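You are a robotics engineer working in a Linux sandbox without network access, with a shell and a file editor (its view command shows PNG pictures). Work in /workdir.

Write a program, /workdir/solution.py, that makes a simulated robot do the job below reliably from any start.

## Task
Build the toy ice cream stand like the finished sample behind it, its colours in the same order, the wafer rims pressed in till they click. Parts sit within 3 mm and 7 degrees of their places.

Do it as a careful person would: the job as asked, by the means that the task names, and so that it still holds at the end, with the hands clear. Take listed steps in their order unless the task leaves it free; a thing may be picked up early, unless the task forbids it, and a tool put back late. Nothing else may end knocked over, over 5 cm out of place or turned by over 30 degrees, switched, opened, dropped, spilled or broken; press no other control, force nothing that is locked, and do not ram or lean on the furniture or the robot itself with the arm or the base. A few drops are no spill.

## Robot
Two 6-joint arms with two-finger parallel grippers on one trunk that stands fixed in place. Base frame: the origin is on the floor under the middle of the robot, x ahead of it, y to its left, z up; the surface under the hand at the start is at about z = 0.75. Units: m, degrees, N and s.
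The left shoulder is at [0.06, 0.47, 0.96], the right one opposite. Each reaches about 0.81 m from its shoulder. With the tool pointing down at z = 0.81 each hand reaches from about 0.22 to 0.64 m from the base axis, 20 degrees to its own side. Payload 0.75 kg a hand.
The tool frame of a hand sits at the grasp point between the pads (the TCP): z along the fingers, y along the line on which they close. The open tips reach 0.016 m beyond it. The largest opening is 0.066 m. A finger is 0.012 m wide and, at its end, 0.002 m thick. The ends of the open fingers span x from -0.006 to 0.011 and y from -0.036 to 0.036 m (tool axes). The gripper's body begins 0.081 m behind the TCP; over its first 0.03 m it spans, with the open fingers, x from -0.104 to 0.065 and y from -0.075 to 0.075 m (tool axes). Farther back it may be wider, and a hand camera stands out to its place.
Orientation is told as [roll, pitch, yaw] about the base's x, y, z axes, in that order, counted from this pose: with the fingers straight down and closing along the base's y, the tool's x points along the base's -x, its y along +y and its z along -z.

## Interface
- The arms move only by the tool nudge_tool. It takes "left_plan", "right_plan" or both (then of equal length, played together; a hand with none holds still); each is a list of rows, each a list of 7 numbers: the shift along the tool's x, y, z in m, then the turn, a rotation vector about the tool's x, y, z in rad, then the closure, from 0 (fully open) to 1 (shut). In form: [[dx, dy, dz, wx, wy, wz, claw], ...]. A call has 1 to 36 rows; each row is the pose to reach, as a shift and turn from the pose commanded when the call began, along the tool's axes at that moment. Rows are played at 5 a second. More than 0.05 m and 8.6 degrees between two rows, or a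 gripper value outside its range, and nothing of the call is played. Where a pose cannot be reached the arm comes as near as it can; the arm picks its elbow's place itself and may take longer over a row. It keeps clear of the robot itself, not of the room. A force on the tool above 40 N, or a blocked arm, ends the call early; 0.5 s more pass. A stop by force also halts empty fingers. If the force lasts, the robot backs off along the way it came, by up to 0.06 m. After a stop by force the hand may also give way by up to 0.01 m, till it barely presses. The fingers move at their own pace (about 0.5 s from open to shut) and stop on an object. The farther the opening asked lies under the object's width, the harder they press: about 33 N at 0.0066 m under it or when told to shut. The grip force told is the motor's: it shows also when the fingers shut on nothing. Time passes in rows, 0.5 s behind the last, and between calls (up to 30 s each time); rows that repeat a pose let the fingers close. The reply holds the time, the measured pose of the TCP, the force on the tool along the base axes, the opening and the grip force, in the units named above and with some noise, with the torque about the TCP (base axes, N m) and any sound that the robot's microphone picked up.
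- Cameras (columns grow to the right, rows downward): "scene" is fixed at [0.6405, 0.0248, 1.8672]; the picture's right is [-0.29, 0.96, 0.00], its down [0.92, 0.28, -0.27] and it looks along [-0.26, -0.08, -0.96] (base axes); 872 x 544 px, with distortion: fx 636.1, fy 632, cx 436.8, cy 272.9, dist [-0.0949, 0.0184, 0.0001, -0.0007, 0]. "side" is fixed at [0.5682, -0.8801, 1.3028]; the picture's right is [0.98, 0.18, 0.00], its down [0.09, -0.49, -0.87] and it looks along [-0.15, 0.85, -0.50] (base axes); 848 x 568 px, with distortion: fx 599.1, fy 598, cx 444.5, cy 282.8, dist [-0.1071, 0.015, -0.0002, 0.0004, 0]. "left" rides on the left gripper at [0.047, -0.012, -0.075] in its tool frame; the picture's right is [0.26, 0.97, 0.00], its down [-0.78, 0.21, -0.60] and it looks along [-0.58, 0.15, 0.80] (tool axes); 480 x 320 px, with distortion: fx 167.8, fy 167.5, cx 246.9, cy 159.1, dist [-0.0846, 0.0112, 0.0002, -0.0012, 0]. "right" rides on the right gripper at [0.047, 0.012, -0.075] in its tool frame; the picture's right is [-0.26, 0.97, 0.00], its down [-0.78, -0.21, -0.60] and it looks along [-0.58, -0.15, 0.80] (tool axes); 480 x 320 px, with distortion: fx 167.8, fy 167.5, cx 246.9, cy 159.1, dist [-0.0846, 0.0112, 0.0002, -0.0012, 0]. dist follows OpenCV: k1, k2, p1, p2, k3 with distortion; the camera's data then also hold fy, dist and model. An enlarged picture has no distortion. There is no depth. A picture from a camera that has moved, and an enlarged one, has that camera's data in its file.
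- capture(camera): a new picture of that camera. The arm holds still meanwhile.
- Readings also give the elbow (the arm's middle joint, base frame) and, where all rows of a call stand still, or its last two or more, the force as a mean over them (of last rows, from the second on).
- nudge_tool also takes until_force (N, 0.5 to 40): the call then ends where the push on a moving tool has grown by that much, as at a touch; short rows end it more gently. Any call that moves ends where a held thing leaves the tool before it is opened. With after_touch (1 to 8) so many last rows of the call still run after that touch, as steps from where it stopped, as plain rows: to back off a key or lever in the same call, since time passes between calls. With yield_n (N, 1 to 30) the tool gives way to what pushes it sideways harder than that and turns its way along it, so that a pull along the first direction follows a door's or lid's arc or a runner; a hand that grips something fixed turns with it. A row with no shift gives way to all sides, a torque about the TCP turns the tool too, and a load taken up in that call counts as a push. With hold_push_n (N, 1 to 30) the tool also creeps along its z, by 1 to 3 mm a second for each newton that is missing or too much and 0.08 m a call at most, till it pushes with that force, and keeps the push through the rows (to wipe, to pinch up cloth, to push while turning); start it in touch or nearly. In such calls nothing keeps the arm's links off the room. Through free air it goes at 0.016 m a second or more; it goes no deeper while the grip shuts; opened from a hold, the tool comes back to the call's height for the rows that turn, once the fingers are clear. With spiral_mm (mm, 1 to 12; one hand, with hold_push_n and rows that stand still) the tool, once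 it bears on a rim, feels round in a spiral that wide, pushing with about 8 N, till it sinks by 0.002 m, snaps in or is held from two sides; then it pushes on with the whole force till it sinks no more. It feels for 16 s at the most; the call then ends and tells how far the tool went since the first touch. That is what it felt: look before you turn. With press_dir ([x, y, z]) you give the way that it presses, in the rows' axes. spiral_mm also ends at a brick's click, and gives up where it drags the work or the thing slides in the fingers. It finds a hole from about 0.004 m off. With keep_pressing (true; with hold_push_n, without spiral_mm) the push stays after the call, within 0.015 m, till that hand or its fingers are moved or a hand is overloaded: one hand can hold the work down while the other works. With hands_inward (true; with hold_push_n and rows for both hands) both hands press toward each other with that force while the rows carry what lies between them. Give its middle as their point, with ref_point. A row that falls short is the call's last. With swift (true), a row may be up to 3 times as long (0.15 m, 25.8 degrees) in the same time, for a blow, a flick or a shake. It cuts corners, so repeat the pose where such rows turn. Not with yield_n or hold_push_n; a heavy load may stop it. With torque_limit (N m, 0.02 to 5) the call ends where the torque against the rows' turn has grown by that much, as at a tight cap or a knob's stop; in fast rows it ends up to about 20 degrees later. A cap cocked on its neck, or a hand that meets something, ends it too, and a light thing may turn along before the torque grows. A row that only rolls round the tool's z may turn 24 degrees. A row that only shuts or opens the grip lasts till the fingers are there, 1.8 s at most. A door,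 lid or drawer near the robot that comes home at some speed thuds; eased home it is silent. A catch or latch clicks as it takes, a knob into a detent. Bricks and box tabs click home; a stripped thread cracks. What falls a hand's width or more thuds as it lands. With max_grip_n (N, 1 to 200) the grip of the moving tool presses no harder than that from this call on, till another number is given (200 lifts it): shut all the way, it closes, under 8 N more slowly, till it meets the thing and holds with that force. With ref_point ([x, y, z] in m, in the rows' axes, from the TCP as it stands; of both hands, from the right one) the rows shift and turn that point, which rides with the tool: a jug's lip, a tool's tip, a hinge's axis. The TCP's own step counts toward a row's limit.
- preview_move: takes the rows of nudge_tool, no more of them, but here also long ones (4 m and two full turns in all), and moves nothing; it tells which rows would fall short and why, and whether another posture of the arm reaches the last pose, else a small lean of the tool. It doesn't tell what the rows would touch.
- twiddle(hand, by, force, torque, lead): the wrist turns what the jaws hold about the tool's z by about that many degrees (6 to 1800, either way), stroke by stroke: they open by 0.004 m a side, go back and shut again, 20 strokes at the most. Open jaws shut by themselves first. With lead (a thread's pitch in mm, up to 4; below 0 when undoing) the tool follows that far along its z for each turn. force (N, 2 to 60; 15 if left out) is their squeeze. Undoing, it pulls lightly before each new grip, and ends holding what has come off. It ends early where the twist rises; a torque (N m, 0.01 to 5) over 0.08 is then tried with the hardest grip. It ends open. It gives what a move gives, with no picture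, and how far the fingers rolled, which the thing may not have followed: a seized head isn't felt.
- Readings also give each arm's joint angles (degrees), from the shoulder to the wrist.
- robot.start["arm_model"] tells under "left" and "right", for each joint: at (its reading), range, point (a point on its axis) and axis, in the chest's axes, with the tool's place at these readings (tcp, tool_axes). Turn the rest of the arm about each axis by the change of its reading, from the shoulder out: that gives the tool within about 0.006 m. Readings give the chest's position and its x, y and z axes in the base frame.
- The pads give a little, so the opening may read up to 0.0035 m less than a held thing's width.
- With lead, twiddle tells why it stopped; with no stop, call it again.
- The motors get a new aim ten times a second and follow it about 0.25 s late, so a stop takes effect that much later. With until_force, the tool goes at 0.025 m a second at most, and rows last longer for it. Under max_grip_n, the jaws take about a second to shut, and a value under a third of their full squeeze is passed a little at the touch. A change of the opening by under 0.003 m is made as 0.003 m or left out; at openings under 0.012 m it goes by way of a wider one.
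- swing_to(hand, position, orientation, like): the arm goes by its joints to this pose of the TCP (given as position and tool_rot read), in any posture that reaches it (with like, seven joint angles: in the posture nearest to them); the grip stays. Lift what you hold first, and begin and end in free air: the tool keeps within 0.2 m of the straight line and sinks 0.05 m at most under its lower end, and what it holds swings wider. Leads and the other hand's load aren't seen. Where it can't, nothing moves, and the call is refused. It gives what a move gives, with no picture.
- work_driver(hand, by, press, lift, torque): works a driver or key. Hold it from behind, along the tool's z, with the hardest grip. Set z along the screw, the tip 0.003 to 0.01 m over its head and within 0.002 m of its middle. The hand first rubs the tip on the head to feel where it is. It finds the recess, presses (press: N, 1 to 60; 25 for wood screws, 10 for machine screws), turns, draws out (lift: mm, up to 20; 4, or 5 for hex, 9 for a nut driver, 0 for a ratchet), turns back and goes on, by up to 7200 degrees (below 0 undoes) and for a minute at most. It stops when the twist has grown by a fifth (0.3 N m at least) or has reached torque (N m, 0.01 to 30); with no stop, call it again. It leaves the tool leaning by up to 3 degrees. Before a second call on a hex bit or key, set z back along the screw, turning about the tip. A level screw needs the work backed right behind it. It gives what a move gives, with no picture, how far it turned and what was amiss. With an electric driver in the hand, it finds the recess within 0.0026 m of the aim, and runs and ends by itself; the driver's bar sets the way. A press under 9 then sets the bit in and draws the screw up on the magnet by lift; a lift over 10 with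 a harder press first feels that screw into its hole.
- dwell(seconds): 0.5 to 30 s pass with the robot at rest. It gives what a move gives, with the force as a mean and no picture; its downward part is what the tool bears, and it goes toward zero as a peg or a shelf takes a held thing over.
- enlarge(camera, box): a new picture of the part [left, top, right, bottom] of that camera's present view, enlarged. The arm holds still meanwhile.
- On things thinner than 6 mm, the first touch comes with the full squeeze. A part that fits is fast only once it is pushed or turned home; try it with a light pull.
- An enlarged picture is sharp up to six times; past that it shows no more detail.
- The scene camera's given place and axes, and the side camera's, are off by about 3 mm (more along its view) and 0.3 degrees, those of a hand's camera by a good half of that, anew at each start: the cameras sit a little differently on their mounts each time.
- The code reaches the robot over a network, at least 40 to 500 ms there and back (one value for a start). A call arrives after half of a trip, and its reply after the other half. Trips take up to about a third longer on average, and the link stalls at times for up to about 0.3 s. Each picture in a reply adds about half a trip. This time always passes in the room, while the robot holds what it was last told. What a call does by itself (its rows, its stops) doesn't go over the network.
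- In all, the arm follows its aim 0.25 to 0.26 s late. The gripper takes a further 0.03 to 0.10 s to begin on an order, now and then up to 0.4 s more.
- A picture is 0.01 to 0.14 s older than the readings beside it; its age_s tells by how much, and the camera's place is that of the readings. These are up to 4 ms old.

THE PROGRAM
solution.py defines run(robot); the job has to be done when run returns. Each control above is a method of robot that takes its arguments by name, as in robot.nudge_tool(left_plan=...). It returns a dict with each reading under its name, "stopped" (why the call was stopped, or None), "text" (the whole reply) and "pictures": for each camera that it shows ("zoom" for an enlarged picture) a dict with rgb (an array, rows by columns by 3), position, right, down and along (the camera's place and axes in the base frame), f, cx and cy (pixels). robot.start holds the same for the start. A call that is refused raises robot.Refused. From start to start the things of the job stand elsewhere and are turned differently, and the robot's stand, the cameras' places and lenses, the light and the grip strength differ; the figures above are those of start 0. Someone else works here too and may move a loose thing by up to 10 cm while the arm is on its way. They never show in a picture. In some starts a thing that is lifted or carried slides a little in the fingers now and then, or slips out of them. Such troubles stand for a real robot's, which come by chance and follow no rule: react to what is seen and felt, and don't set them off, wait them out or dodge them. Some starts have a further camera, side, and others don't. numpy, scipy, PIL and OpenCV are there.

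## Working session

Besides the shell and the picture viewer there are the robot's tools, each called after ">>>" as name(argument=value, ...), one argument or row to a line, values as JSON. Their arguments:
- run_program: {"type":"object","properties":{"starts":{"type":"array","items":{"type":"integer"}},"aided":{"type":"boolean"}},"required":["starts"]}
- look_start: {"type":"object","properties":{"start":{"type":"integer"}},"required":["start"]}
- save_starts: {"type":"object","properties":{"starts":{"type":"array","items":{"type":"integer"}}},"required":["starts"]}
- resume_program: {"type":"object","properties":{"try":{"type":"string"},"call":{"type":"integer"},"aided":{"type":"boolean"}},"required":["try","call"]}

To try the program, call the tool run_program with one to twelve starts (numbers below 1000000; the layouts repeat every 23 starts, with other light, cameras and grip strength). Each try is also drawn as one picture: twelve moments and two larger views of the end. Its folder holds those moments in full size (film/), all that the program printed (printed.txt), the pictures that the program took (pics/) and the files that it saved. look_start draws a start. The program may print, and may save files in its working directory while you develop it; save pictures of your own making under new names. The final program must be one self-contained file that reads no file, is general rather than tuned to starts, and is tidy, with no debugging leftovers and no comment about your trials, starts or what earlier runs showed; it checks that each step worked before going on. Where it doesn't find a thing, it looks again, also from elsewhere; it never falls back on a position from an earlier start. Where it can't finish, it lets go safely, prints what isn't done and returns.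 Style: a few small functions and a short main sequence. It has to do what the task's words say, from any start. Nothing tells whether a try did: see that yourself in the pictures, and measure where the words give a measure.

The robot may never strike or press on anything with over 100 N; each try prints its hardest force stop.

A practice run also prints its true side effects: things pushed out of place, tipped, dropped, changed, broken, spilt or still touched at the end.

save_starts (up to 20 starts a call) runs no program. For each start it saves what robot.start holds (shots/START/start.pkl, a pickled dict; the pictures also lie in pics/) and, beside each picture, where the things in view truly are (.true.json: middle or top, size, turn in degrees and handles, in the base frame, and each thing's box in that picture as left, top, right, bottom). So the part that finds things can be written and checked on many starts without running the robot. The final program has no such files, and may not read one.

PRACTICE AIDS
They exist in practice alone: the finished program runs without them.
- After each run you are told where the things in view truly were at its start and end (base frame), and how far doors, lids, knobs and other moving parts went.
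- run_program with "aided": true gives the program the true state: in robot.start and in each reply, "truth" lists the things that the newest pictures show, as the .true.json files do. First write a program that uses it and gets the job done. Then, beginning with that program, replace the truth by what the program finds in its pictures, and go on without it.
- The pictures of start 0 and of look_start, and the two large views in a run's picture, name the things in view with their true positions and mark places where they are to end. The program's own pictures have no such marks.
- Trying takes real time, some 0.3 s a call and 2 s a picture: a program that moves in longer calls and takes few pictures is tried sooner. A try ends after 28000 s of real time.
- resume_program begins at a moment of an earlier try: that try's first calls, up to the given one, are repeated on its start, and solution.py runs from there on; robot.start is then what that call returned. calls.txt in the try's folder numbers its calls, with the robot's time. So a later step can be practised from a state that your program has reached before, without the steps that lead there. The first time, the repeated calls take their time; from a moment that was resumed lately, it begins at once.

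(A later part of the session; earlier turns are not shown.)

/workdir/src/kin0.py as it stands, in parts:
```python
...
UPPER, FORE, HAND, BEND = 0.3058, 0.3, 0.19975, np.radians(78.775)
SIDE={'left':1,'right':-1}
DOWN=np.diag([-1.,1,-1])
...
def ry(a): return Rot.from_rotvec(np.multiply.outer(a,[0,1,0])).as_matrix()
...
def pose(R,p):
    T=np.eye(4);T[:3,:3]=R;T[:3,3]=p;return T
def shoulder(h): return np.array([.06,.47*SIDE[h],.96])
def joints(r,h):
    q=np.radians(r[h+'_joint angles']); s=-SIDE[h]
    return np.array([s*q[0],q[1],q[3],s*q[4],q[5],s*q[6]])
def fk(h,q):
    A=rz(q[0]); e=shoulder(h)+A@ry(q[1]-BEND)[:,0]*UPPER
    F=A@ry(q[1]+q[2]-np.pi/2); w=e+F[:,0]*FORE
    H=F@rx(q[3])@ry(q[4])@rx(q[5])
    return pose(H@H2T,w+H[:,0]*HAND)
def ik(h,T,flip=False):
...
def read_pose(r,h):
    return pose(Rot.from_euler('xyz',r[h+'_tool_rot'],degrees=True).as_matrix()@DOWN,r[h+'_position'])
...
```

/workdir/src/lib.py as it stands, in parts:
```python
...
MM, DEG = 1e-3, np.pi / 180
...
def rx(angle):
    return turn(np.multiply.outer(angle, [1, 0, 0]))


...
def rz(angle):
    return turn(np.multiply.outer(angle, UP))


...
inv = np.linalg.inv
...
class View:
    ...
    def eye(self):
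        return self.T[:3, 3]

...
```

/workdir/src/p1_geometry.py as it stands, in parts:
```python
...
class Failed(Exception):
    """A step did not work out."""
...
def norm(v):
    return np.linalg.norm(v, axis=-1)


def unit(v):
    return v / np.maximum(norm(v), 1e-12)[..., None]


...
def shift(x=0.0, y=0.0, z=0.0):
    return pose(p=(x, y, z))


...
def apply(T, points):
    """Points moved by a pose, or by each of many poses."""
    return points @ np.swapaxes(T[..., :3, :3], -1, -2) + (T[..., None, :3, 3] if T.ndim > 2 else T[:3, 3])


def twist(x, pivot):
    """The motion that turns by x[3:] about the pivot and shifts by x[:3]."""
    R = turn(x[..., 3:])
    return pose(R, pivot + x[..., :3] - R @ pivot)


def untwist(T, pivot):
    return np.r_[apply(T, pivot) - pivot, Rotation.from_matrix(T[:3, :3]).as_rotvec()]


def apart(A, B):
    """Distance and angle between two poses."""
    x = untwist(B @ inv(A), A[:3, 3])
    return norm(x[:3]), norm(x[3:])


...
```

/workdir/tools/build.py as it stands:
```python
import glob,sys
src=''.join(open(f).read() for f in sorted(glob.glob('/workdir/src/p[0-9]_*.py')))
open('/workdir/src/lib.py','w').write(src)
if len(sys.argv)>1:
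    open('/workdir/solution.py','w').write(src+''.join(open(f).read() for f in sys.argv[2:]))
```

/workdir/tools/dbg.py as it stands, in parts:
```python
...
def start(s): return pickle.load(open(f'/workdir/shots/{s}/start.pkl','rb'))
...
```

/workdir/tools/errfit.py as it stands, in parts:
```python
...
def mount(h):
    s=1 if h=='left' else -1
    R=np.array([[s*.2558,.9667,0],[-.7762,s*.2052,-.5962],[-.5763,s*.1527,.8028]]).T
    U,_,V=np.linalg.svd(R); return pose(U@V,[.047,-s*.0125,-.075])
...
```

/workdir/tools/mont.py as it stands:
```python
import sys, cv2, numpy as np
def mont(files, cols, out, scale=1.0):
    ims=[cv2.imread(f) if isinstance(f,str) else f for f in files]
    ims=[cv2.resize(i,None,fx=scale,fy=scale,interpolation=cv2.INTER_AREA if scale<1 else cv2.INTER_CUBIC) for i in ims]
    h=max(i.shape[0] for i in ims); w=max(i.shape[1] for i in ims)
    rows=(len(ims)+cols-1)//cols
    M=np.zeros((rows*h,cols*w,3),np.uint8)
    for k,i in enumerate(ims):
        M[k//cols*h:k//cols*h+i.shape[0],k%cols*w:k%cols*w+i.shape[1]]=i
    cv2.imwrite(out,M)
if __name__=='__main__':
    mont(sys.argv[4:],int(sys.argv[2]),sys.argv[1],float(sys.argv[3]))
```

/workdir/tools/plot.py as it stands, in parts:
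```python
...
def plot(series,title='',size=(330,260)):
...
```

View /workdir/v/a.png

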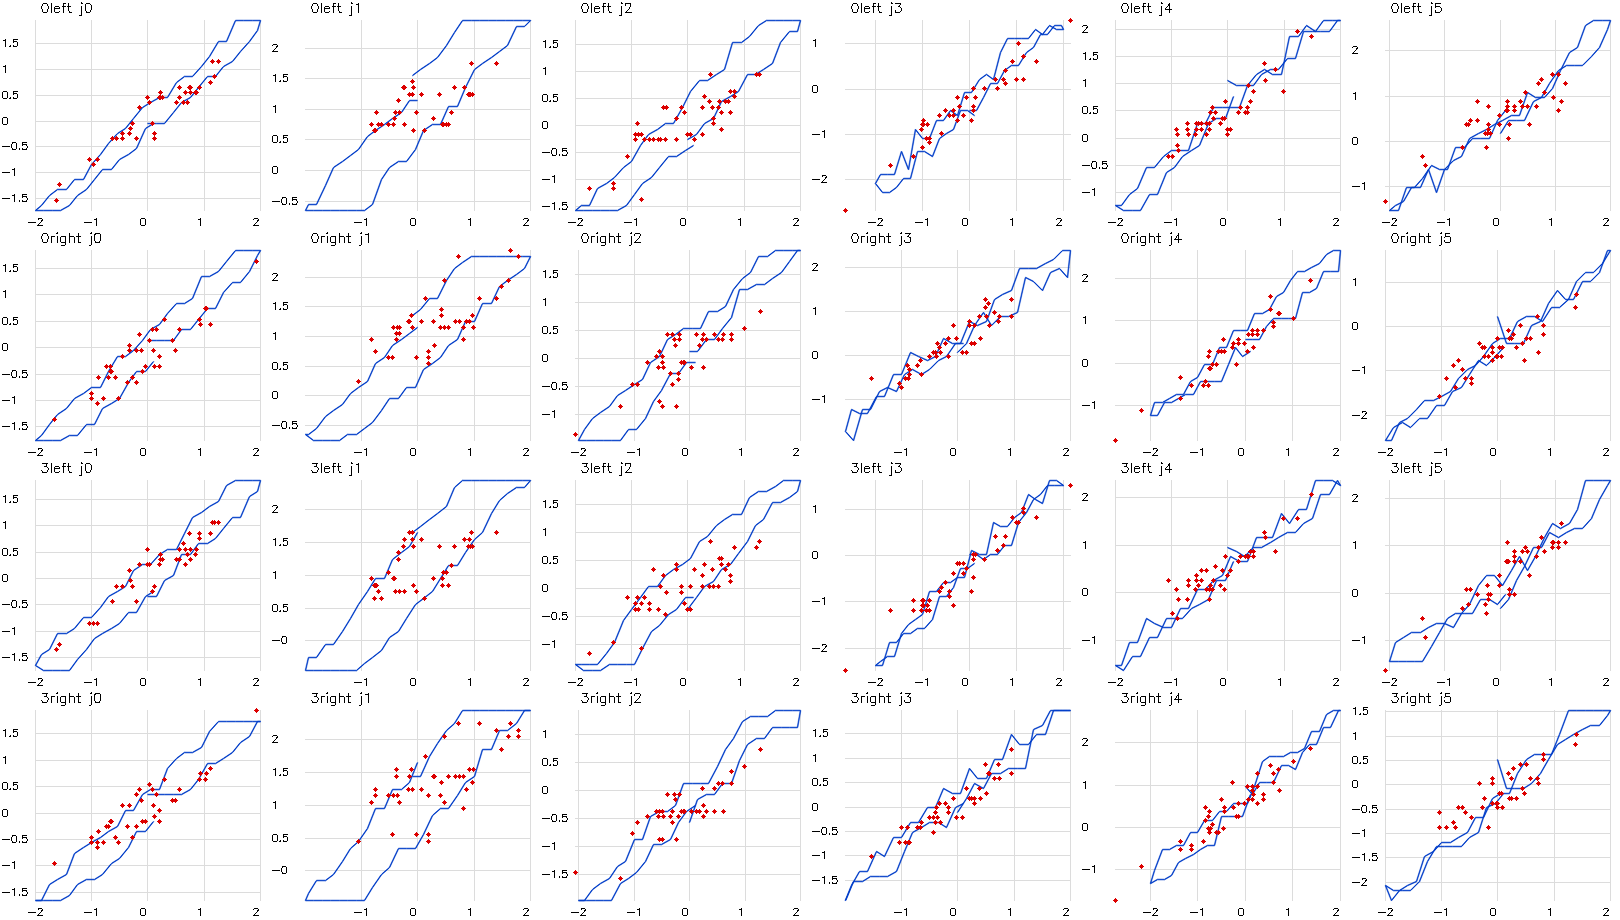

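```bash
cd /workdir && cat > tools/step2.py <<'EOF'
import sys,pickle; sys.path[:0]=['src','tools']
from kin0 import *
np.set_printoptions(precision=2,suppress=True,linewidth=170)
L=pickle.load(open(f'runs/007_start0/log.pkl','rb')); h='left'
for i,l in enumerate(L[:96]):
    if i<12 or 22<i<42 or i>74:
        T=read_pose(l[2],h); q=ik(h,T); C=fk(h,l[1][h])
        print(l[0],np.degrees(l[1][h]-L[0][1][h]),np.degrees(joints(l[2],h)-l[1][h]),(T[:3,3]-C[:3,3])*1000,l[2][h+'_contact_force'],l[2]['clock'])
EOF
python tools/step2.py
```

```text
ramp [0. 0. 0. 0. 0. 0.] [-0.04  1.15 -0.27 -0.48  1.07  0.17] [-1.5 -0.4 -9.9] [4.5, -3.7, 0.5] 5.0
ramp [ 0.15 -0.15  0.15  0.15  0.15  0.15] [-0.19  1.3  -0.32 -0.63  0.82  0.32] [ -1.5   -2.51 -10.02] [4.5, -4.9, 0.5] 5.9
ramp [ 0.3 -0.3  0.3  0.3  0.3  0.3] [-0.34  1.25 -0.27 -0.48  0.67  0.17] [-1.69 -3.31 -9.94] [5.2, -3.2, 0.8] 6.8
ramp [ 0.45 -0.45  0.45  0.45  0.45  0.45] [-0.29  1.3  -0.32 -0.33  0.52  0.02] [-0.88 -2.92 -9.76] [4.0, -4.5, 0.0] 7.9
ramp [ 0.6 -0.6  0.6  0.6  0.6  0.6] [-0.24  1.35 -0.17 -0.48  0.57  0.27] [ -1.46  -2.62 -11.18] [2.9, -2.5, -0.7] 8.8
ramp [ 0.75 -0.75  0.75  0.75  0.75  0.75] [-0.29  1.4  -0.22 -0.33  0.52  0.22] [ -1.32  -2.83 -11.1 ] [3.3, -2.1, 0.6] 9.7
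ramp [ 0.9 -0.9  0.9  0.9  0.9  0.9] [-0.24  1.45 -0.27 -0.38  0.37  0.37] [ -0.68  -3.24 -10.72] [3.6, -2.8, -0.4] 10.6
ramp [ 1.05 -1.05  1.05  1.05  1.05  1.05] [-0.19  1.4  -0.12 -0.53  0.42  0.52] [ -1.44  -3.14 -11.35] [4.6, -3.3, 0.1] 11.5
ramp [ 1.2 -1.2  1.2  1.2  1.2  1.2] [-0.34  1.45 -0.27 -0.38  0.27  0.47] [ -0.68  -3.55 -10.67] [4.4, -4.2, -0.5] 12.4
ramp [ 1.35 -1.35  1.35  1.35  1.35  1.35] [-0.29  1.5  -0.32 -0.43  0.62  0.32] [ -1.31  -3.15 -11.09] [2.8, -2.8, -0.9] 13.4
ramp [ 1.5 -1.5  1.5  1.5  1.5  1.5] [-0.34  1.55 -0.37 -0.28  0.47  0.17] [ -0.24  -3.65 -10.41] [3.5, -3.0, 0.6] 14.3
ramp [ 1.65 -1.65  1.65  1.65  1.65  1.65] [-0.29  1.4  -0.12 -0.43  0.32  0.22] [ -1.16  -3.26 -10.84] [4.2, -4.3, 1.5] 15.2
ramp [ 0.65 -0.65  0.65  0.65  0.65  0.65] [0.21 0.5  0.38 0.17 0.62 0.32] [-1.05  3.47 -7.49] [-3.9, 4.4, -1.1] 26.0
ramp [ 0.5 -0.5  0.5  0.5  0.5  0.5] [ 0.26  0.55  0.43 -0.28  0.67  0.57] [-1.87  3.58 -8.87] [-4.7, 2.7, -1.0] 26.9
ramp [ 0.35 -0.35  0.35  0.35  0.35  0.35] [ 0.11  0.5   0.48 -0.03  0.62  0.22] [-1.99  3.19 -8.25] [-2.6, 3.7, -1.3] 27.8
ramp [ 0.2 -0.2  0.2  0.2  0.2  0.2] [0.26 0.35 0.63 0.02 0.37 0.37] [-1.5   3.59 -7.93] [-1.6, 2.0, -1.0] 28.6
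ramp [ 0.05 -0.05  0.05  0.05  0.05  0.05] [ 0.31  0.4   0.58 -0.13  0.52  0.42] [-1.8   3.9  -7.91] [-3.0, 3.9, -2.1] 29.5
ramp [-0.1  0.1 -0.1 -0.1 -0.1 -0.1] [0.36 0.55 0.43 0.02 0.67 0.47] [-0.79  4.6  -8.29] [-4.3, 3.7, -1.6] 30.5
ramp [-0.25  0.25 -0.25 -0.25 -0.25 -0.25] [ 0.31  0.5   0.28 -0.33  0.82  0.52] [-0.88  3.71 -7.27] [-3.5, 3.1, -0.5] 31.3
ramp [-0.4  0.4 -0.4 -0.4 -0.4 -0.4] [ 0.26  0.35  0.43 -0.08  0.67  0.57] [-1.56  3.62 -6.75] [-2.2, 2.9, -0.4] 32.3
ramp [-0.55  0.55 -0.55 -0.55 -0.55 -0.55] [ 0.31  0.5   0.48 -0.13  0.82  0.62] [-1.93  4.72 -9.03] [-3.2, 3.9, -0.8] 33.2
ramp [-0.7  0.7 -0.7 -0.7 -0.7 -0.7] [0.26 0.35 0.53 0.02 0.47 0.37] [-1.39  3.83 -7.91] [-1.4, 2.4, -0.2] 34.1
ramp [-0.85  0.85 -0.85 -0.85 -0.85 -0.85] [ 0.21  0.5   0.48 -0.23  0.62  0.42] [-2.04  3.14 -8.5 ] [-3.7, 3.3, -0.5] 35.0
ramp [-1.  1. -1. -1. -1. -1.] [ 0.16  0.65  0.33 -0.08  0.77  0.37] [-1.18  3.34 -8.68] [-2.2, 3.4, -0.7] 36.1
ramp [-1.15  1.15 -1.15 -1.15 -1.15 -1.15] [0.01 0.6  0.38 0.27 0.82 0.02] [-1.82  3.05 -8.36] [-3.5, 3.6, -1.7] 37.0
ramp [-1.3  1.3 -1.3 -1.3 -1.3 -1.3] [ 0.16  0.55  0.33 -0.48  0.77  0.67] [-1.95  2.05 -8.05] [-4.2, 3.2, -2.5] 37.9
ramp [-1.45  1.45 -1.45 -1.45 -1.45 -1.45] [0.11 0.5  0.38 0.07 0.92 0.42] [-1.76  3.56 -8.53] [-2.5, 3.5, -1.3] 38.7
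ramp [-1.6  1.6 -1.6 -1.6 -1.6 -1.6] [ 0.26  0.45  0.43 -0.28  0.67  0.57] [-1.28  3.36 -7.72] [-2.6, 2.2, -0.9] 39.6
ramp [-1.75  1.75 -1.75 -1.75 -1.75 -1.75] [ 0.31  0.6   0.28 -0.13  0.72  0.42] [-1.08  3.47 -8.1 ] [-2.6, 4.3, -1.5] 40.5
ramp [-1.9  1.9 -1.9 -1.9 -1.9 -1.9] [0.26 0.45 0.43 0.02 0.67 0.47] [-1.17  3.87 -7.39] [-1.8, 3.2, -0.1] 41.4
ramp [-2.  2. -2. -2. -2. -2.] [ 0.26  0.45  0.43 -0.08  0.77  0.47] [-1.7   4.07 -8.08] [-2.9, 2.6, -0.5] 42.3
rand [-0.14 -0.73  0.43 -0.14 -0.31  0.36] [ 0.4   1.68 -0.1  -0.44  0.77  0.51] [  1.24   2.06 -14.46] [1.4, -2.2, -1.3] 73.1
rand [ 0.76 -0.04 -0.2   1.15 -0.9  -0.41] [-0.1   0.98  0.33 -0.93  0.76  1.28] [ -3.71  -1.02 -12.13] [-2.6, 1.6, -1.8] 74.0
same [ 0.76 -0.04 -0.2   1.15 -0.9  -0.41] [-0.1   0.98 -0.07 -0.43  0.96  0.88] [-2.01 -0.22 -9.43] [-3.1, 1.9, -2.1] 74.9
rand [ 0.56 -0.33  0.11 -0.9  -0.33  0.96] [ 0.09  1.28 -0.38  0.12  0.6   0.01] [ 1.63  0.48 -9.03] [0.8, -0.6, -0.2] 75.9
rand [-0.01 -0.39 -0.61  2.15 -0.05 -1.41] [ 0.46  1.34  0.34 -0.63  0.42  1.09] [  0.6    2.63 -14.3 ] [1.2, 0.9, -1.1] 76.8
rand [-0.33 -0.7  -0.49 -1.03  0.84  1.11] [ 0.09  1.45  0.22  0.15  0.42 -0.24] [  0.3    1.52 -13.99] [1.4, -1.2, -2.7] 77.7
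rand [ 0.91 -0.24  0.6  -0.34  1.23  0.14] [-0.25  0.99 -0.66 -0.24  0.73  0.63] [-0.47 -3.26 -5.19] [1.9, -1.6, 1.8] 78.6
same [ 0.91 -0.24  0.6  -0.34  1.23  0.14] [-0.25  0.99 -0.36 -0.14  0.73  0.53] [-0.87 -2.26 -6.79] [2.5, -1.6, 0.4] 79.5
rand [ 0.75 -0.65  0.56  0.6  -0.47  0.11] [-0.09  1.39 -0.13 -0.58  0.63  0.56] [ -1.29  -1.83 -11.88] [5.3, -4.2, 1.2] 80.3
rand [-0.    0.54 -0.43 -0.13 -0.99 -0.58] [ 0.46  0.21  0.76 -0.45  0.66  0.95] [-2.6   5.56 -8.1 ] [-3.9, 3.6, -0.6] 81.2
rand [ 0.02 -0.52 -0.9   1.    0.32 -0.26] [ 0.33  1.27  0.93 -0.78  0.15  0.44] [ -1.85   2.27 -17.55] [0.5, 0.0, -3.2] 82.2
rand [-0.45  0.51 -0.82 -1.    0.45  0.53] [ 0.21  0.24  0.65  0.22  0.42 -0.15] [-1.29  4.21 -6.85] [-1.7, 2.1, -0.6] 83.1
same [-0.45  0.51 -0.82 -1.    0.45  0.53] [ 0.21  0.24  0.65  0.22  0.42 -0.15] [-1.29  4.01 -6.85] [-2.1, 1.4, -0.5] 84.0
rand [ 0.84  0.45  0.39 -2.64  0.18 -0.02] [-0.29  0.3   0.04 -0.04  0.28  0.39] [-1.51 -1.58 -3.46] [1.6, -0.4, 1.9] 84.9
rand [ 0.86 -0.77  0.72  0.12 -0.56 -0.2 ] [-0.3   1.42 -0.29 -0.3   0.83  0.48] [ -1.54  -2.02 -11.65] [5.5, -2.9, 0.9] 86.0
rand [ 0.67 -0.08  0.29 -0.26  0.05 -0.2 ] [-0.11  0.73  0.24 -0.42  0.12  0.58] [-1.27 -0.9  -8.29] [2.7, -2.4, -0.2] 86.9
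rand [ 0.22 -0.75  0.83 -1.19 -0.73  0.16] [ 0.33  1.4  -0.3  -0.29  0.99  0.21] [  0.8    2.17 -11.53] [4.6, -3.1, 1.1] 87.9
same [ 0.22 -0.75  0.83 -1.19 -0.73  0.16] [ 0.33  1.4  -0.2  -0.29  0.89  0.21] [  0.7    2.07 -11.43] [3.8, -2.6, 0.1] 88.8
rand [ 1.18  0.44 -1.07  1.42 -0.28 -0.62] [-0.33  0.31  0.5  -0.8   0.84  0.99] [-6.06 -1.32 -7.05] [-4.2, 3.0, -1.9] 89.6
rand [-0.96  1.4   0.66 -0.27 -0.57 -0.68] [ 0.12  0.35 -0.23  0.08  0.64  0.55] [ 0.35  1.44 -2.18] [-0.2, 0.2, 2.1] 90.5
rand [ 0.51  0.96 -0.77 -0.42  0.66  0.5 ] [-0.16  0.79  0.5  -0.16  0.41  0.27] [ -3.23   0.15 -10.54] [-3.6, 2.0, -2.4] 91.4
```

```bash
cd /workdir && cat > tools/sagfit.py <<'EOF'
import sys,pickle; sys.path[:0]=['src','tools']
from kin0 import *
np.set_printoptions(precision=3,suppress=True,linewidth=170)
def jac(h,q):
    T=fk(h,q); J=[]
    for i in range(6):
        U=fk(h,q+np.eye(6)[i]*1e-6); J.append(np.r_[U[:3,3]-T[:3,3],Rot.from_matrix(U[:3,:3]@T[:3,:3].T).as_rotvec()]/1e-6)
    return np.array(J).T
def heights(h,q):
    T=fk(h,q); return np.array([ry(q[1]-BEND)[2,0],ry(q[1]+q[2]-np.pi/2)[2,0],T[2,2],T[2,0]])
def lev(h,q): return np.array([(heights(h,q+np.eye(6)[i]*1e-6)-heights(h,q))/1e-6 for i in range(6)])
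data=[]
for s in (0,3):
  L=pickle.load(open(f'runs/007_start{s}/log.pkl','rb'))
  for h in SIDE:
    for i,l in enumerate(L):
        r=l[2]; q=joints(r,h); w=np.r_[r.get(h+'_mean force',r[h+'_contact_force']),r[h+'_wrist_torque']]
        data.append((f'{s}{h}',np.degrees(l[1][h]-q),jac(h,q).T@w,lev(h,q),1 if i<108 else 3))
for key in ('0left','0right','3left','3right',None):
    D=[d for d in data if key in (None,d[0])]; W=np.array([d[4] for d in D])[:,None]**.5
    print(key)
    for j in range(6):
        A=np.array([np.r_[d[2][j],d[3][j]] for d in D]); y=np.array([d[1][j] for d in D])
        x=np.linalg.solve((A*W).T@(A*W)+1e-3*np.eye(5),(A*W).T@(y*W[:,0])); print('  ',j,x,'rms %.3f'%(y-A@x).std(),'mean %.3f'%(y-A@x).mean(),'tau sd %.2f'%A[:,0].std(),'y sd %.2f'%y.std())
EOF
python tools/sagfit.py
```

```text
0left
   0 [-0.478  0.     0.    -0.    -0.   ] rms 0.246 mean -0.028 tau sd 0.36 y sd 0.29
   1 [-0.138  0.414  0.823 -0.446 -0.162] rms 0.448 mean -0.045 tau sd 0.50 y sd 0.48
   2 [-0.261  0.     0.017  0.143 -0.013] rms 0.194 mean 0.001 tau sd 1.30 y sd 0.39
   3 [-0.653  0.     0.     2.009 -0.023] rms 0.305 mean 0.070 tau sd 0.13 y sd 0.35
   4 [-0.083  0.     0.     0.732 -0.182] rms 0.221 mean -0.030 tau sd 0.77 y sd 0.26
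   5 [-3.89   0.     0.     0.     0.333] rms 0.377 mean -0.538 tau sd 0.06 y sd 0.41
0right
   0 [-0.418  0.     0.    -0.    -0.   ] rms 0.275 mean 0.099 tau sd 0.32 y sd 0.31
   1 [-0.085 -0.019  0.328  0.231 -0.382] rms 0.450 mean -0.050 tau sd 0.48 y sd 0.46
   2 [-0.247  0.     0.021  0.526  0.169] rms 0.197 mean -0.019 tau sd 1.49 y sd 0.39
   3 [-0.343  0.     0.     2.257  0.329] rms 0.252 mean -0.204 tau sd 0.16 y sd 0.30
   4 [-0.098  0.     0.     0.99  -0.224] rms 0.221 mean 0.019 tau sd 0.89 y sd 0.26
   5 [-2.906  0.     0.    -0.    -1.937] rms 0.289 mean 0.492 tau sd 0.05 y sd 0.32
3left
   0 [-0.434  0.     0.     0.     0.   ] rms 0.299 mean -0.030 tau sd 0.34 y sd 0.34
   1 [-0.157  0.009  0.686 -0.227 -0.477] rms 0.459 mean -0.042 tau sd 0.51 y sd 0.48
   2 [-0.263  0.     0.208  0.045  0.131] rms 0.206 mean -0.006 tau sd 1.44 y sd 0.41
   3 [ 0.479  0.     0.     1.508 -0.197] rms 0.259 mean 0.060 tau sd 0.12 y sd 0.31
   4 [-0.081  0.     0.     0.779 -0.114] rms 0.234 mean -0.029 tau sd 0.84 y sd 0.27
   5 [-3.167  0.     0.    -0.     0.532] rms 0.344 mean -0.348 tau sd 0.05 y sd 0.39
3right
   0 [-0.666  0.     0.    -0.    -0.   ] rms 0.288 mean -0.081 tau sd 0.31 y sd 0.34
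   1 [-0.217  0.053  0.302  0.6   -0.378] rms 0.462 mean -0.047 tau sd 0.44 y sd 0.49
   2 [-0.243  0.    -0.173 -0.117  0.008] rms 0.198 mean -0.003 tau sd 1.29 y sd 0.35
   3 [-0.113  0.     0.     2.101  0.102] rms 0.325 mean 0.009 tau sd 0.15 y sd 0.42
   4 [-0.015  0.     0.     0.928 -0.357] rms 0.241 mean -0.006 tau sd 0.79 y sd 0.26
   5 [-4.967  0.     0.    -0.    -1.302] rms 0.471 mean 0.215 tau sd 0.06 y sd 0.51
None
   0 [-0.496  0.     0.     0.    -0.   ] rms 0.287 mean -0.010 tau sd 0.33 y sd 0.33
   1 [-0.163  0.136  0.418  0.137 -0.414] rms 0.466 mean -0.048 tau sd 0.49 y sd 0.49
   2 [-0.256  0.    -0.031  0.311  0.112] rms 0.248 mean -0.009 tau sd 1.38 y sd 0.42
   3 [-0.183  0.     0.     1.986  0.049] rms 0.314 mean -0.015 tau sd 0.14 y sd 0.46
   4 [-0.072  0.     0.     0.711 -0.306] rms 0.244 mean -0.009 tau sd 0.82 y sd 0.27
   5 [-3.614  0.     0.    -0.    -0.202] rms 0.587 mean -0.021 tau sd 0.06 y sd 0.60
```

```bash
cd /workdir && cat > tools/sagfit2.py <<'EOF'
import sys,pickle; sys.path[:0]=['src','tools']
from kin0 import *
from scipy.optimize import least_squares
np.set_printoptions(precision=3,suppress=True,linewidth=170)
def heights(h,q):
    T=fk(h,q); return np.array([ry(q[1]-BEND)[2,0],ry(q[1]+q[2]-np.pi/2)[2,0],T[2,2],T[2,0]])
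def lev(h,q): return np.array([(heights(h,q+np.eye(6)[i]*1e-6)-heights(h,q))/1e-6 for i in range(6)])
data=[];C0=[]
for s in (0,3):
  L=pickle.load(open(f'runs/007_start{s}/log.pkl','rb')); st=pickle.load(open(f'shots/{s}/start.pkl','rb'))
  for h in SIDE:
    C0.append(pose(DOWN,np.array(st[h+'_position'])+[0,0,.006])); print(st[h+'_position'],st[h+'_tool_rot'])
    for i,l in enumerate(L):
        if l[0]=='big' or i in (12,38,52):
            d=l[1][h]-L[i-1][1][h]; q=joints(L[i+(l[0]=='big')][2],h)
            data.append((len(C0)-1,h,fk(h,l[1][h]),q,lev(h,q),np.sign(d)*((np.abs(d)>.03)|(l[0]!='big'))))
def res(x):
    out=[]
    for k,h,C,q,lv,d in data:
        o=x[22+6*k:28+6*k]; A=pose(Rot.from_rotvec(np.radians(o[3:])).as_matrix()@DOWN,C0[k][:3,3]+o[:3]/1000)
        aim=ik(h,A@np.linalg.inv(C0[k])@C)
        out.append((np.degrees(aim-q)-x[:6]*(lv@np.r_[1,x[12:15]])-x[6:12]*d-x[16:22]*0)*np.where(d==0,.3,1))
    return np.r_[np.ravel(out),x[22:]*np.tile([.02]*3+[.3]*3,4),x[:22]*.001]
x=least_squares(res,np.r_[np.ones(6)*.3,np.zeros(6),1,.3,0,np.zeros(7+24)],loss='soft_l1',f_scale=.2).x
print('gain',x[:6],'play',x[6:12],'masses',x[12:15]); print(x[22:].reshape(4,6)); print(res(x)[:len(data)*6].reshape(-1,6).std(0))
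EOF
python tools/sagfit2.py
```

```text
[0.2691, 0.1085, 1.0658] [1.1, 0.6, -0.2]
[0.2692, -0.1049, 1.0785] [-1.1, 0.7, 0.2]
[0.3576, 0.2163, 1.0288] [0.8, 1.0, -0.1]
[0.3333, -0.1165, 0.9883] [-1.0, 0.7, 0.2]
gain [  0.      0.766   0.714   6.337   3.314 -16.654] play [0.291 0.453 0.413 0.091 0.116 0.244] masses [0.731 0.088 0.011]
[[ 0.214 -0.069  1.553  0.033  0.042 -0.21 ]
 [-0.155 -0.598  1.843  0.014  0.123  0.194]
 [ 0.803 -0.433  0.241  0.092  0.19  -0.129]
 [ 0.066  0.876  2.134 -0.06   0.189  0.21 ]]
[0.124 0.136 0.141 0.197 0.162 0.28 ]
```

```bash
cd /workdir
cat > src/p3_arm.py <<'EOF'


# ---------------------------------------------------------------- arms

UPPER, FORE, HAND, BEND = .3058, .3, .19975, 78.775 * DEG
HAND_TO_TOOL = np.array([[0, 0, 1.], [0, 1, 0], [-1, 0, 0]])
DOWN = np.diag([-1., 1, -1])
SIDES = {'left': 1, 'right': -1}
OPENING = 66 * MM
# The joints, here: waist, shoulder, elbow, forearm roll, wrist pitch, wrist roll.
LOW, HIGH = np.array([[-150, -85, 26, -150, 10, -170], [150, 66, 165, 150, 120, 170]]) * DEG
PLAY = np.array([.29, .47, .41, .1, .12, .15]) * DEG   # how far friction leaves each behind its aim
GIVE = np.array([0, .77, .71, 6.3, 3.3, 0]) * DEG      # how far each gives to the arm's weight


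def links(q):
    """Elbow, wrist and tool pose, from the shoulder."""
    q = np.moveaxis(q, -1, 0)
    waist = rz(q[0])
    elbow = (waist @ ry(q[1] - BEND))[..., 0] * UPPER
    forearm = waist @ ry(q[1] + q[2] - np.pi / 2)
    wrist = elbow + forearm[..., 0] * FORE
    hand = forearm @ rx(q[3]) @ ry(q[4]) @ rx(q[5])
    return elbow, wrist, pose(hand @ HAND_TO_TOOL, wrist + hand[..., 0] * HAND)


def forward(q):
    return links(q)[2]


def backward(T):
    """The joint angles for tool poses; not a number where the arm is too short."""
    x, y, z = np.moveaxis(T[..., :3, 3] - HAND * T[..., :3, 2], -1, 0)
    c = (x * x + y * y + z * z - UPPER ** 2 - FORE ** 2) / (2 * UPPER * FORE)
    bend = np.arccos(np.where(np.abs(c) < 1, c, np.nan))
    rise = np.arctan2(z, np.hypot(x, y)) + np.arctan2(FORE * np.sin(bend), UPPER + FORE * c)
    waist = np.arctan2(y, x)
    M = np.swapaxes(rz(waist) @ ry(np.nan_to_num(bend - rise)), -1, -2) @ T[..., :3, :3] @ HAND_TO_TOOL.T
    return np.stack([waist, BEND - rise, np.pi / 2 - BEND + bend, np.arctan2(M[..., 1, 0], -M[..., 2, 0]),
                     np.arccos(np.clip(M[..., 0, 0], -1, 1)), np.arctan2(M[..., 0, 1], M[..., 0, 2])], -1)


def in_range(q):
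    return ((q > LOW) & (q < HIGH)).all(-1)


def sag(q):
    """By how much the aim of each joint has to lead it to bear the arm's weight."""
    elbow, wrist, T = links(q[..., None, :] + np.vstack([np.eye(6) * 1e-5, np.zeros(6)]))
    height = elbow[..., 2] / UPPER + .73 * (wrist - elbow)[..., 2] / FORE + .09 * T[..., 2, 2]
    return GIVE * (height[..., :6] - height[..., 6:]) / 1e-5


def between(A, B, step, turn_step=5 * DEG):
    """Poses on the straight way from A to B, ending with B."""
    x = untwist(B @ inv(A), A[:3, 3])
    n = int(np.ceil(max(norm(x[:3]) / step, norm(x[3:]) / turn_step, 1)))
    return twist(np.outer(np.arange(1, n + 1) / n, x), A[:3, 3]) @ A


def joint_line(a, b):
    """Joint angles on the straight way from a to b, close enough for one row each."""
    fine = np.linspace(a, b, 200)
    T = forward(fine)
    shifts = norm(np.diff(T[:, :3, 3], axis=0)) / .03
    turns = norm(np.diff(T[:, :3, :3], axis=0).reshape(-1, 9)) / np.sqrt(2) / (6.5 * DEG)
    rows = np.r_[0, np.cumsum(np.maximum(np.maximum(shifts, turns), np.abs(b - a).max() / 200 / (8 * DEG)) + 1e-9)]
    marks = np.linspace(0, rows[-1], int(rows[-1]) + 2)[1:]
    return a + np.outer(np.interp(marks, rows, np.linspace(0, 1, 200)), b - a)


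class Arm:
    """One arm.  errors holds what its readings are off by: the joints' zeros, its stand, its camera's mount."""

    SPREAD = np.r_[[2 * DEG] * 6, [.006, .006, .003], [.4 * DEG] * 3, [.0013, .0013, .0035], [.25 * DEG] * 3]

    def __init__(self, robot, name):
        self.robot, self.name, self.side = robot, name, SIDES[name]
        self.shoulder = np.array([.06, .47 * self.side, .96])
        s = self.side
        right, along = unit(np.array([[.2558 * s, .9667, 0], [-.5763, .1525 * s, .8028]]))
        self.mount = pose(np.c_[right, np.cross(along, right), along], (.047, -.0125 * s, -.075))
        self.errors, self.claw, self.held = np.zeros(18), 0.0, None
        self.read(robot.start)
        self.slack = np.zeros(6)

    def read(self, reply):
        self.reply = reply
        angles = np.radians(reply[self.name + '_joint angles'])
        self.q = angles[[0, 1, 3, 4, 5, 6]] * np.where([1, 0, 0, 1, 0, 1], -self.side, 1)
        R = Rotation.from_euler('xyz', reply[self.name + '_tool_rot'], degrees=True).as_matrix() @ DOWN
        finer = backward(pose(R, reply[self.name + '_position'] - self.shoulder))
        if np.abs(finer - self.q).max() < 1 * DEG:
            self.q = finer
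        self.gap = reply[self.name + '_finger_gap']

    def stand(self, errors):
        return shift(*self.shoulder) @ twist(errors[6:12], np.zeros(3))

    def tool_at(self, q, errors=None):
        errors = self.errors if errors is None else errors
        return self.stand(errors) @ forward(q + errors[:6])

    def camera_at(self, q, errors=None):
        errors = self.errors if errors is None else errors
        return self.tool_at(q, errors) @ self.mount @ twist(errors[12:], np.zeros(3))

    @property
    def T(self):
        return self.tool_at(self.q)

    def joints(self, T):
        return backward(inv(self.stand(self.errors)) @ T) - self.errors[:6]

    def play(self, aims, **options):
        """Sends the joints' aims as rows.  Tells why the call ended early, if it did."""
        start = inv(forward(self.q + sag(self.q) + PLAY * self.slack))
        rows = [[*untwist(start @ T, np.zeros(3)).tolist(), self.claw] for T in forward(aims)]
        self.read(self.robot.nudge_tool(**{self.name + '_plan': rows}, **options))
        return self.reply['stopped']

    def follow(self, path, **options):
        """Goes through these joint angles, leading each joint by what weight and friction take."""
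        if not np.isfinite(path).all():
            raise Failed('out of reach')
        for first in range(0, len(path), 36):
            part, slacks = path[first:first + 36], [self.slack]
            for step in np.diff([self.q, *part], axis=0):
                slacks.append(np.clip(slacks[-1] + step / (.06 * DEG), -1, 1))
            stopped = self.play(part + sag(part) + PLAY * slacks[1:], **options)
            self.slack = slacks[-1]
            if stopped:
                return stopped
        return None

    def move(self, T, step=.02, **options):
        return self.follow(self.joints(between(self.T, T, step)), **options)

    def settle(self, T, within=1 * MM, point=np.zeros(3), tries=6):
        """Corrects the pose till this point of the tool is where it would be at T."""
        for _ in range(tries):
            if norm(apply(T, point) - apply(self.T, point)) < within and apart(T, self.T)[1] < .8 * DEG:
                return True
            self.move(T)
        return False

    def grip(self, gap, **options):
        self.claw = float(np.clip(1 - gap / OPENING, 0, 1))
        rows = [[0, 0, 0, 0, 0, 0, self.claw]] * 2
        self.read(self.robot.nudge_tool(**{self.name + '_plan': rows}, **options))
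EOF
python tools/build.py && cat > tools/calpose.py <<'EOF'
import sys; sys.path[:0]=['tools']
from dbg import *
a=Arm(type('R',(),{'start':start(0)}),'left')
def tool(x,y,z,az,tilt,roll): return pose(rz(az*DEG)@ry(-tilt*DEG)@DOWN@rz(roll*DEG),(x,y,z))
def post(P):
    I=np.diag(1/Arm.SPREAD**2); 
    for p in P:
        q=a.joints(tool(*p))
        if not in_range(q): return None
        C=a.camera_at(q); piv=a.tool_at(q)[:3,3]
        J=np.array([untwist(a.camera_at(q,np.eye(18)[i]*1e-5)@inv(C),piv)/1e-5 for i in range(18)]).T/np.r_[[.0005]*3,[.12*DEG]*3][:,None]
        I+=J.T@J
    return np.linalg.inv(I)
tests=[tool(.55,.05,.82,-40,40,0),tool(.3,.3,.77,-30,0,0),tool(.4,.35,.78,150,35,150),tool(.35,.2,.78,60,35,-90)]
Js=[]
for T in tests:
    q=a.joints(T); Js.append(np.array([untwist(a.tool_at(q,np.eye(18)[i]*1e-5)@inv(T),T[:3,3])/1e-5 for i in range(18)]).T)
def report(P):
    C=post(P); print('mount sd',np.sqrt(np.diag(C))[12:15]*1000,'off',np.sqrt(np.diag(C))[:6]/DEG)
    for J in Js: s=np.sqrt(np.diag(J@C@J.T)); print('   ',s[:3]*1000,s[3:]/DEG)
P=[(.34,.36,.93,-20,0,0),(.42,.3,.93,-80,35,100),(.5,.1,.94,-45,35,-10),(.45,.0,.93,-30,35,-110),(.3,.05,.93,-60,0,90),(.3,.2,.93,20,30,-40),(.4,.25,.93,150,20,180-20),(.47,.28,.93,-20,40,150)]
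for p in P: print(a.joints(tool(*p))/DEG)
report(P)
EOF
python tools/calpose.py
```

```text
[-21.45  -5.11 121.71   0.    63.4   -1.45]
[  -9.54    5.93  115.98  -42.3    53.43 -164.96]
[-38.83  24.71  85.57  -6.16  35.03   0.11]
[ -54.83   33.82   72.13   20.49   43.48 -145.93]
[-60.26  27.59  75.62   0.    76.8   89.74]
[ -64.34    3.76  116.78   34.61   61.15 -141.89]
[-32.49  26.14  80.38  -0.85  93.46 -22.39]
[-26.79   3.68 121.41  16.3   15.7  129.06]
mount sd [0.28 0.3  0.41] off [0.4  0.17 0.14 0.07 0.11 0.26]
    [0.32 0.3  0.46] [0.13 0.11 0.19]
    [0.35 0.33 0.53] [0.04 0.04 0.25]
    [0.4  0.28 0.48] [0.14 0.09 0.21]
    [0.34 0.36 0.45] [0.09 0.14 0.21]
```

```bash
cd /workdir && mkdir -p dev && cat > dev/collect.py <<'EOF'


import pickle
PARK=np.array([8,-28,116,0,92,0])*DEG
POSES=np.array([(-21,-5,122,0,63,0),(-10,6,116,-42,53,-150),(-39,25,86,-6,35,0),(-55,34,72,20,43,-120),(-60,28,76,0,77,90),(-64,4,117,35,61,-60),(-32,26,80,0,93,-22),(-27,4,121,16,20,129)])*DEG
def run(robot):
    arms=[Arm(robot,h) for h in SIDES]; out=dict(truth=robot.start.get('truth'),tiles=[],hand=[],settle=[])
    mir=lambda a,q:q*np.where([1,0,0,1,0,1],a.side,1)
    for a in arms: a.follow(joint_line(a.q,mir(a,PARK)))
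    r=robot.capture(camera='scene'); out['scene']=r['pictures']['scene']; out['truth']=r['truth']
    for x in (100,280,460,640):
        for y in (120,222,324,400):
            out['tiles'].append(robot.enlarge(camera='scene',box=[x,y,x+231,y+144])['pictures']['zoom'])
    for a in arms:
        a.read(robot.dwell(seconds=.5))
        for i,p in enumerate(POSES):
            a.follow(joint_line(a.q,mir(a,p))); T=a.tool_at(mir(a,p)); e=[]
            for k in range(5 if i%4==2 else 1):
                e.append(untwist(a.T@inv(T),T[:3,3])); a.move(T)
            out['settle'].append(e)
            pic=robot.capture(camera=a.name)['pictures'][a.name]; a.read(robot.dwell(seconds=.5))
            out['hand'].append((a.name,a.q,a.gap,pic))
        a.follow(joint_line(a.q,mir(a,PARK)))
    pickle.dump(out,open('data.pkl','wb'))
EOF
python tools/build.py x dev/collect.py && python - <<'EOF'
import sys; sys.path[:0]=['/workdir','/workdir/tools']
from dbg import *
import solution as S
a=Arm(type('R',(),{'start':start(0)}),'left')
print(a.tool_at(S.PARK)); print(len(joint_line(a.q,S.PARK)))
q=S.PARK
for p in S.POSES: P=joint_line(q,p); print(a.tool_at(p)[:3,3],len(P),a.tool_at(P)[:,2,3].min()); q=p
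EOF
```

```text
[[-0.99 -0.14 -0.    0.27]
 [-0.14  0.99 -0.    0.5 ]
 [ 0.    0.   -1.    1.06]
 [ 0.    0.    0.    1.  ]]
15
[0.34 0.36 0.93] 8 0.9280497755220574
[0.42 0.3  0.93] 29 0.9218326046903975
[0.5  0.1  0.93] 32 0.9215317562780881
[ 0.45 -0.    0.93] 15 0.9283691269193786
[0.3  0.05 0.92] 32 0.9181066070008053
[0.3  0.2  0.93] 21 0.924176828426235
[0.41 0.25 0.93] 8 0.9265541282814631
[0.46 0.29 0.92] 26 0.9086424224047898
```

>>> run_program(
  starts=[23,24],
  aided=true,
)

```text
start 23: the program ran to its end; ended at 148 s after 103 calls; force stops 0; side effects: none; picture: runs/008_start23/film.png
truly, at the start (base frame, m): stand base middle [0.456, 0.017, 0.758], turned -91.0 degrees; cone deck middle [0.304, 0.002, 0.755], turned -100.0 degrees; stand pillar middle [0.291, -0.254, 0.79], turned -143.0 degrees; stand pillar middle [0.566, -0.04, 0.79], turned 23.0 degrees; wafer cone middle [0.455, 0.174, 0.762], turned -136.0 degrees; ice cream scoop middle [0.624, -0.232, 0.776], turned 83.0 degrees; wafer cone middle [0.317, 0.335, 0.762], turned -141.0 degrees; ice cream scoop middle [0.385, -0.234, 0.776], turned 8.0 degrees; wafer cone middle [0.417, 0.389, 0.762], turned -21.0 degrees; ice cream scoop middle [0.598, -0.411, 0.776], turned -85.0 degrees; wafer rim middle [0.376, 0.404, 0.758], turned -98.0 degrees; wafer rim middle [0.381, 0.318, 0.758], turned -85.0 degrees; wafer rim middle [0.348, 0.232, 0.758], turned -69.0 degrees; wooden cone stand middle [0.491, 0.317, 0.783], turned -91.0 degrees; approved sample middle [0.702, 0.0, 0.846], turned -90.0 degrees; peg board middle [0.487, -0.3, 0.759], turned -90.0 degrees
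truly, at the end (base frame, m): stand base middle [0.456, 0.017, 0.758], turned -91.0 degrees; cone deck middle [0.304, 0.002, 0.755], turned -100.0 degrees; stand pillar middle [0.291, -0.254, 0.79], turned -143.0 degrees; stand pillar middle [0.566, -0.04, 0.79], turned 23.0 degrees; wafer cone middle [0.455, 0.174, 0.762], turned -136.0 degrees; ice cream scoop middle [0.624, -0.232, 0.776], turned 83.0 degrees; wafer cone middle [0.317, 0.335, 0.762], turned -141.0 degrees; ice cream scoop middle [0.385, -0.234, 0.776], turned 8.0 degrees; wafer cone middle [0.417, 0.389, 0.762], turned -21.0 degrees; ice cream scoop middle [0.598, -0.411, 0.776], turned -85.0 degrees; wafer rim middle [0.376, 0.404, 0.758], turned -98.0 degrees; wafer rim middle [0.381, 0.318, 0.758], turned -85.0 degrees; wafer rim middle [0.348, 0.232, 0.758], turned -69.0 degrees; crocodile tail middle [0.274, -0.65, 0.77], turned -94.0 degrees; crocodile back middle [0.377, -0.64, 0.768], turned -88.0 degrees; crocodile head middle [0.473, -0.649, 0.768], turned -85.0 degrees

start 24: the program ran to its end; ended at 166 s after 103 calls; force stops 0; side effects: none; picture: runs/008_start24/film.png
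truly, at the start (base frame, m): stand base middle [0.507, 0.05, 0.758], turned -90.0 degrees; cone deck middle [0.371, 0.115, 0.755], turned -72.0 degrees; stand pillar middle [0.457, -0.188, 0.79], turned 106.0 degrees; stand pillar middle [0.613, -0.308, 0.79], turned 63.0 degrees; wafer cone middle [0.335, 0.372, 0.767], turned -31.0 degrees; ice cream scoop middle [0.314, -0.137, 0.776], turned 117.0 degrees; wafer cone middle [0.348, 0.166, 0.772], turned -65.0 degrees; ice cream scoop middle [0.635, -0.064, 0.776], turned 22.0 degrees; wafer cone middle [0.552, 0.302, 0.779], turned 84.0 degrees; ice cream scoop middle [0.617, 0.107, 0.776], turned -142.0 degrees; wafer rim middle [0.397, 0.395, 0.758], turned -125.0 degrees; wafer rim middle [0.35, 0.317, 0.758], turned -115.0 degrees; wafer rim middle [0.521, 0.318, 0.759], turned -84.0 degrees; peg board middle [0.537, -0.25, 0.759], turned -90.0 degrees; wooden cone stand middle [0.647, 0.375, 0.783], turned -103.0 degrees
truly, at the end (base frame, m): stand base middle [0.507, 0.05, 0.758], turned -90.0 degrees; cone deck middle [0.371, 0.115, 0.755], turned -72.0 degrees; stand pillar middle [0.457, -0.188, 0.79], turned 106.0 degrees; stand pillar middle [0.613, -0.308, 0.79], turned 63.0 degrees; wafer cone middle [0.335, 0.372, 0.767], turned -31.0 degrees; ice cream scoop middle [0.314, -0.137, 0.776], turned 117.0 degrees; wafer cone middle [0.348, 0.166, 0.772], turned -65.0 degrees; ice cream scoop middle [0.635, -0.064, 0.776], turned 22.0 degrees; wafer cone middle [0.552, 0.302, 0.779], turned 84.0 degrees; ice cream scoop middle [0.617, 0.107, 0.776], turned -142.0 degrees; wafer rim middle [0.397, 0.395, 0.758], turned -125.0 degrees; wafer rim middle [0.35, 0.317, 0.758], turned -115.0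 degrees; wafer rim middle [0.521, 0.318, 0.759], turned -84.0 degrees; crocodile tail middle [0.324, -0.6, 0.77], turned -94.0 degrees; crocodile back middle [0.427, -0.59, 0.768], turned -88.0 degrees; crocodile head middle [0.523, -0.599, 0.768], turned -85.0 degrees
```

```bash
cd /workdir && python - <<'EOF'
import sys; sys.path[:0]=['/workdir/tools']
from dbg import *
for s in (23,24):
    d=pickle.load(open(f'runs/008_start{s}/data.pkl','rb'))
    for e in d['settle']:
        print(' | '.join(str(np.round(np.array(x)[:3]*1000,1))+'%.2f'%(norm(np.array(x)[3:])/DEG) for x in e))
t=d['tiles'][5]; print({k:v for k,v in t.items() if k!='rgb'}); print({k:v for k,v in d['scene'].items() if k!='rgb'})
mont([d['scene']['rgb'][...,::-1],d['tiles'][10]['rgb'][...,::-1]],2,'v/a.png')
print(d['truth'][0])
EOF
```

```text
[ 2.2 -1.1 -1.9]0.14
[-1.   0.5  0.7]0.24
[-0.9 -0.6  0.3]0.14 | [ 0.3 -0.6  1.1]0.40 | [ 0.8 -0.3 -0.5]0.19 | [-1.3  1.  -2.2]0.72 | [ 0.8  0.7 -1. ]0.16
[ 0.  -0.4  4.9]0.51
[-0.2  0.6 -3.1]0.86
[ 0.7 -1.1  2.7]0.68
[1.3 2.6 0.7]0.49 | [-0.8 -2.1  1. ]0.36 | [-0.4 -0.9 -0.5]0.27 | [ 0.  -0.1 -1.5]0.27 | [ 0.   0.1 -1.5]0.38
[-1.  -0.4  0.5]0.24
[ 1.6  1.7 -1.3]0.51
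[-0.1 -0.3  0.2]0.56
[ 0.3 -1.8  0.5]0.28 | [-0.  -0.6 -0.3]0.20 | [0.4 1.  0.5]0.45 | [-0.1  2.2  0. ]0.31 | [-0.3 -0.1 -1.6]0.43
[-1.5  1.1  3.8]0.62
[ 1.2 -1.6 -4. ]0.30
[0.5 1.5 1.1]0.48
[ 1.1 -1.7  0.8]0.73 | [-1.2  0.4  0.2]0.71 | [ 1.1  0.8 -0.3]0.42 | [-1.5 -0.8 -1.5]0.40 | [-1.   0.1  1.6]0.24
[ 1.1  0.2 -2. ]0.47
[-1.2  0.4 -0.1]0.42
[2.6 0.5 1.8]0.53
[-2.4  0.8 -0.5]0.19 | [ 0.1  0.5 -0.3]0.37 | [ 0.2 -1.5 -0.2]0.48 | [ 0.5  0.3 -1.9]0.19 | [-0.1  0.  -2.1]0.29
[-1.2 -0.5  6.4]0.55
[-0.1  1.7 -4.3]1.17
[ 0.7 -0.6  3.7]0.37
[0.6 2.  0.7]0.45 | [ 0.1 -0.6  0.9]0.50 | [-0.7 -0.9 -2.8]0.33 | [-0.3 -0.1  0.2]0.39 | [ 0.9 -0.  -0. ]0.26
[-1.1 -1.3  1.1]0.50
[ 2.7  3.  -1.1]0.62
[ 0.1 -2.   1.7]0.34
[-1.2 -0.9  0.2]0.38 | [0.3 0.2 0. ]0.12 | [-0.3  0.7 -0.1]0.22 | [0.3 0.1 0.1]0.26 | [-0.2  0.5 -0.9]0.32
[-0.6  0.8  3.7]0.59
[ 1.  -0.2 -4.3]0.64
[0.4 1.7 1.4]0.42
[-1.  -1.7  1.2]0.60 | [0.3 0.5 0.5]0.66 | [ 0.2  0.6 -3.5]0.18 | [-1.3 -0.5  0.7]0.17 | [-0.2  1.2  2.4]0.25
[-0.2  0.1 -2. ]0.49
{'position': array([0.42, 0.22, 1.81]), 'right': array([-0.98,  0.21,  0.  ]), 'down': array([ 0.2 ,  0.96, -0.22]), 'along': array([-0.04, -0.21, -0.98]), 'f': 1766.2, 'cx': 592.0, 'cy': 192.3, 'age_s': 0.094}
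{'position': array([0.42, 0.22, 1.81]), 'right': array([-0.98,  0.21,  0.  ]), 'down': array([ 0.2 ,  0.96, -0.22]), 'along': array([-0.04, -0.21, -0.98]), 'f': 475.8, 'cx': 436.8, 'cy': 272.9, 'fy': 472.7, 'dist': array([-0.09,  0.02,  0.  , -0.  ,  0.  ]), 'model': 'radial', 'age_s': 0.113}
{'name': 'stand base', 'centre': [0.507, 0.05, 0.758], 'size': [0.26, 0.092, 0.016], 'yaw': -90.0, 'tilt': 0, 'foot_top_z': [0.75, 0.766]}
```

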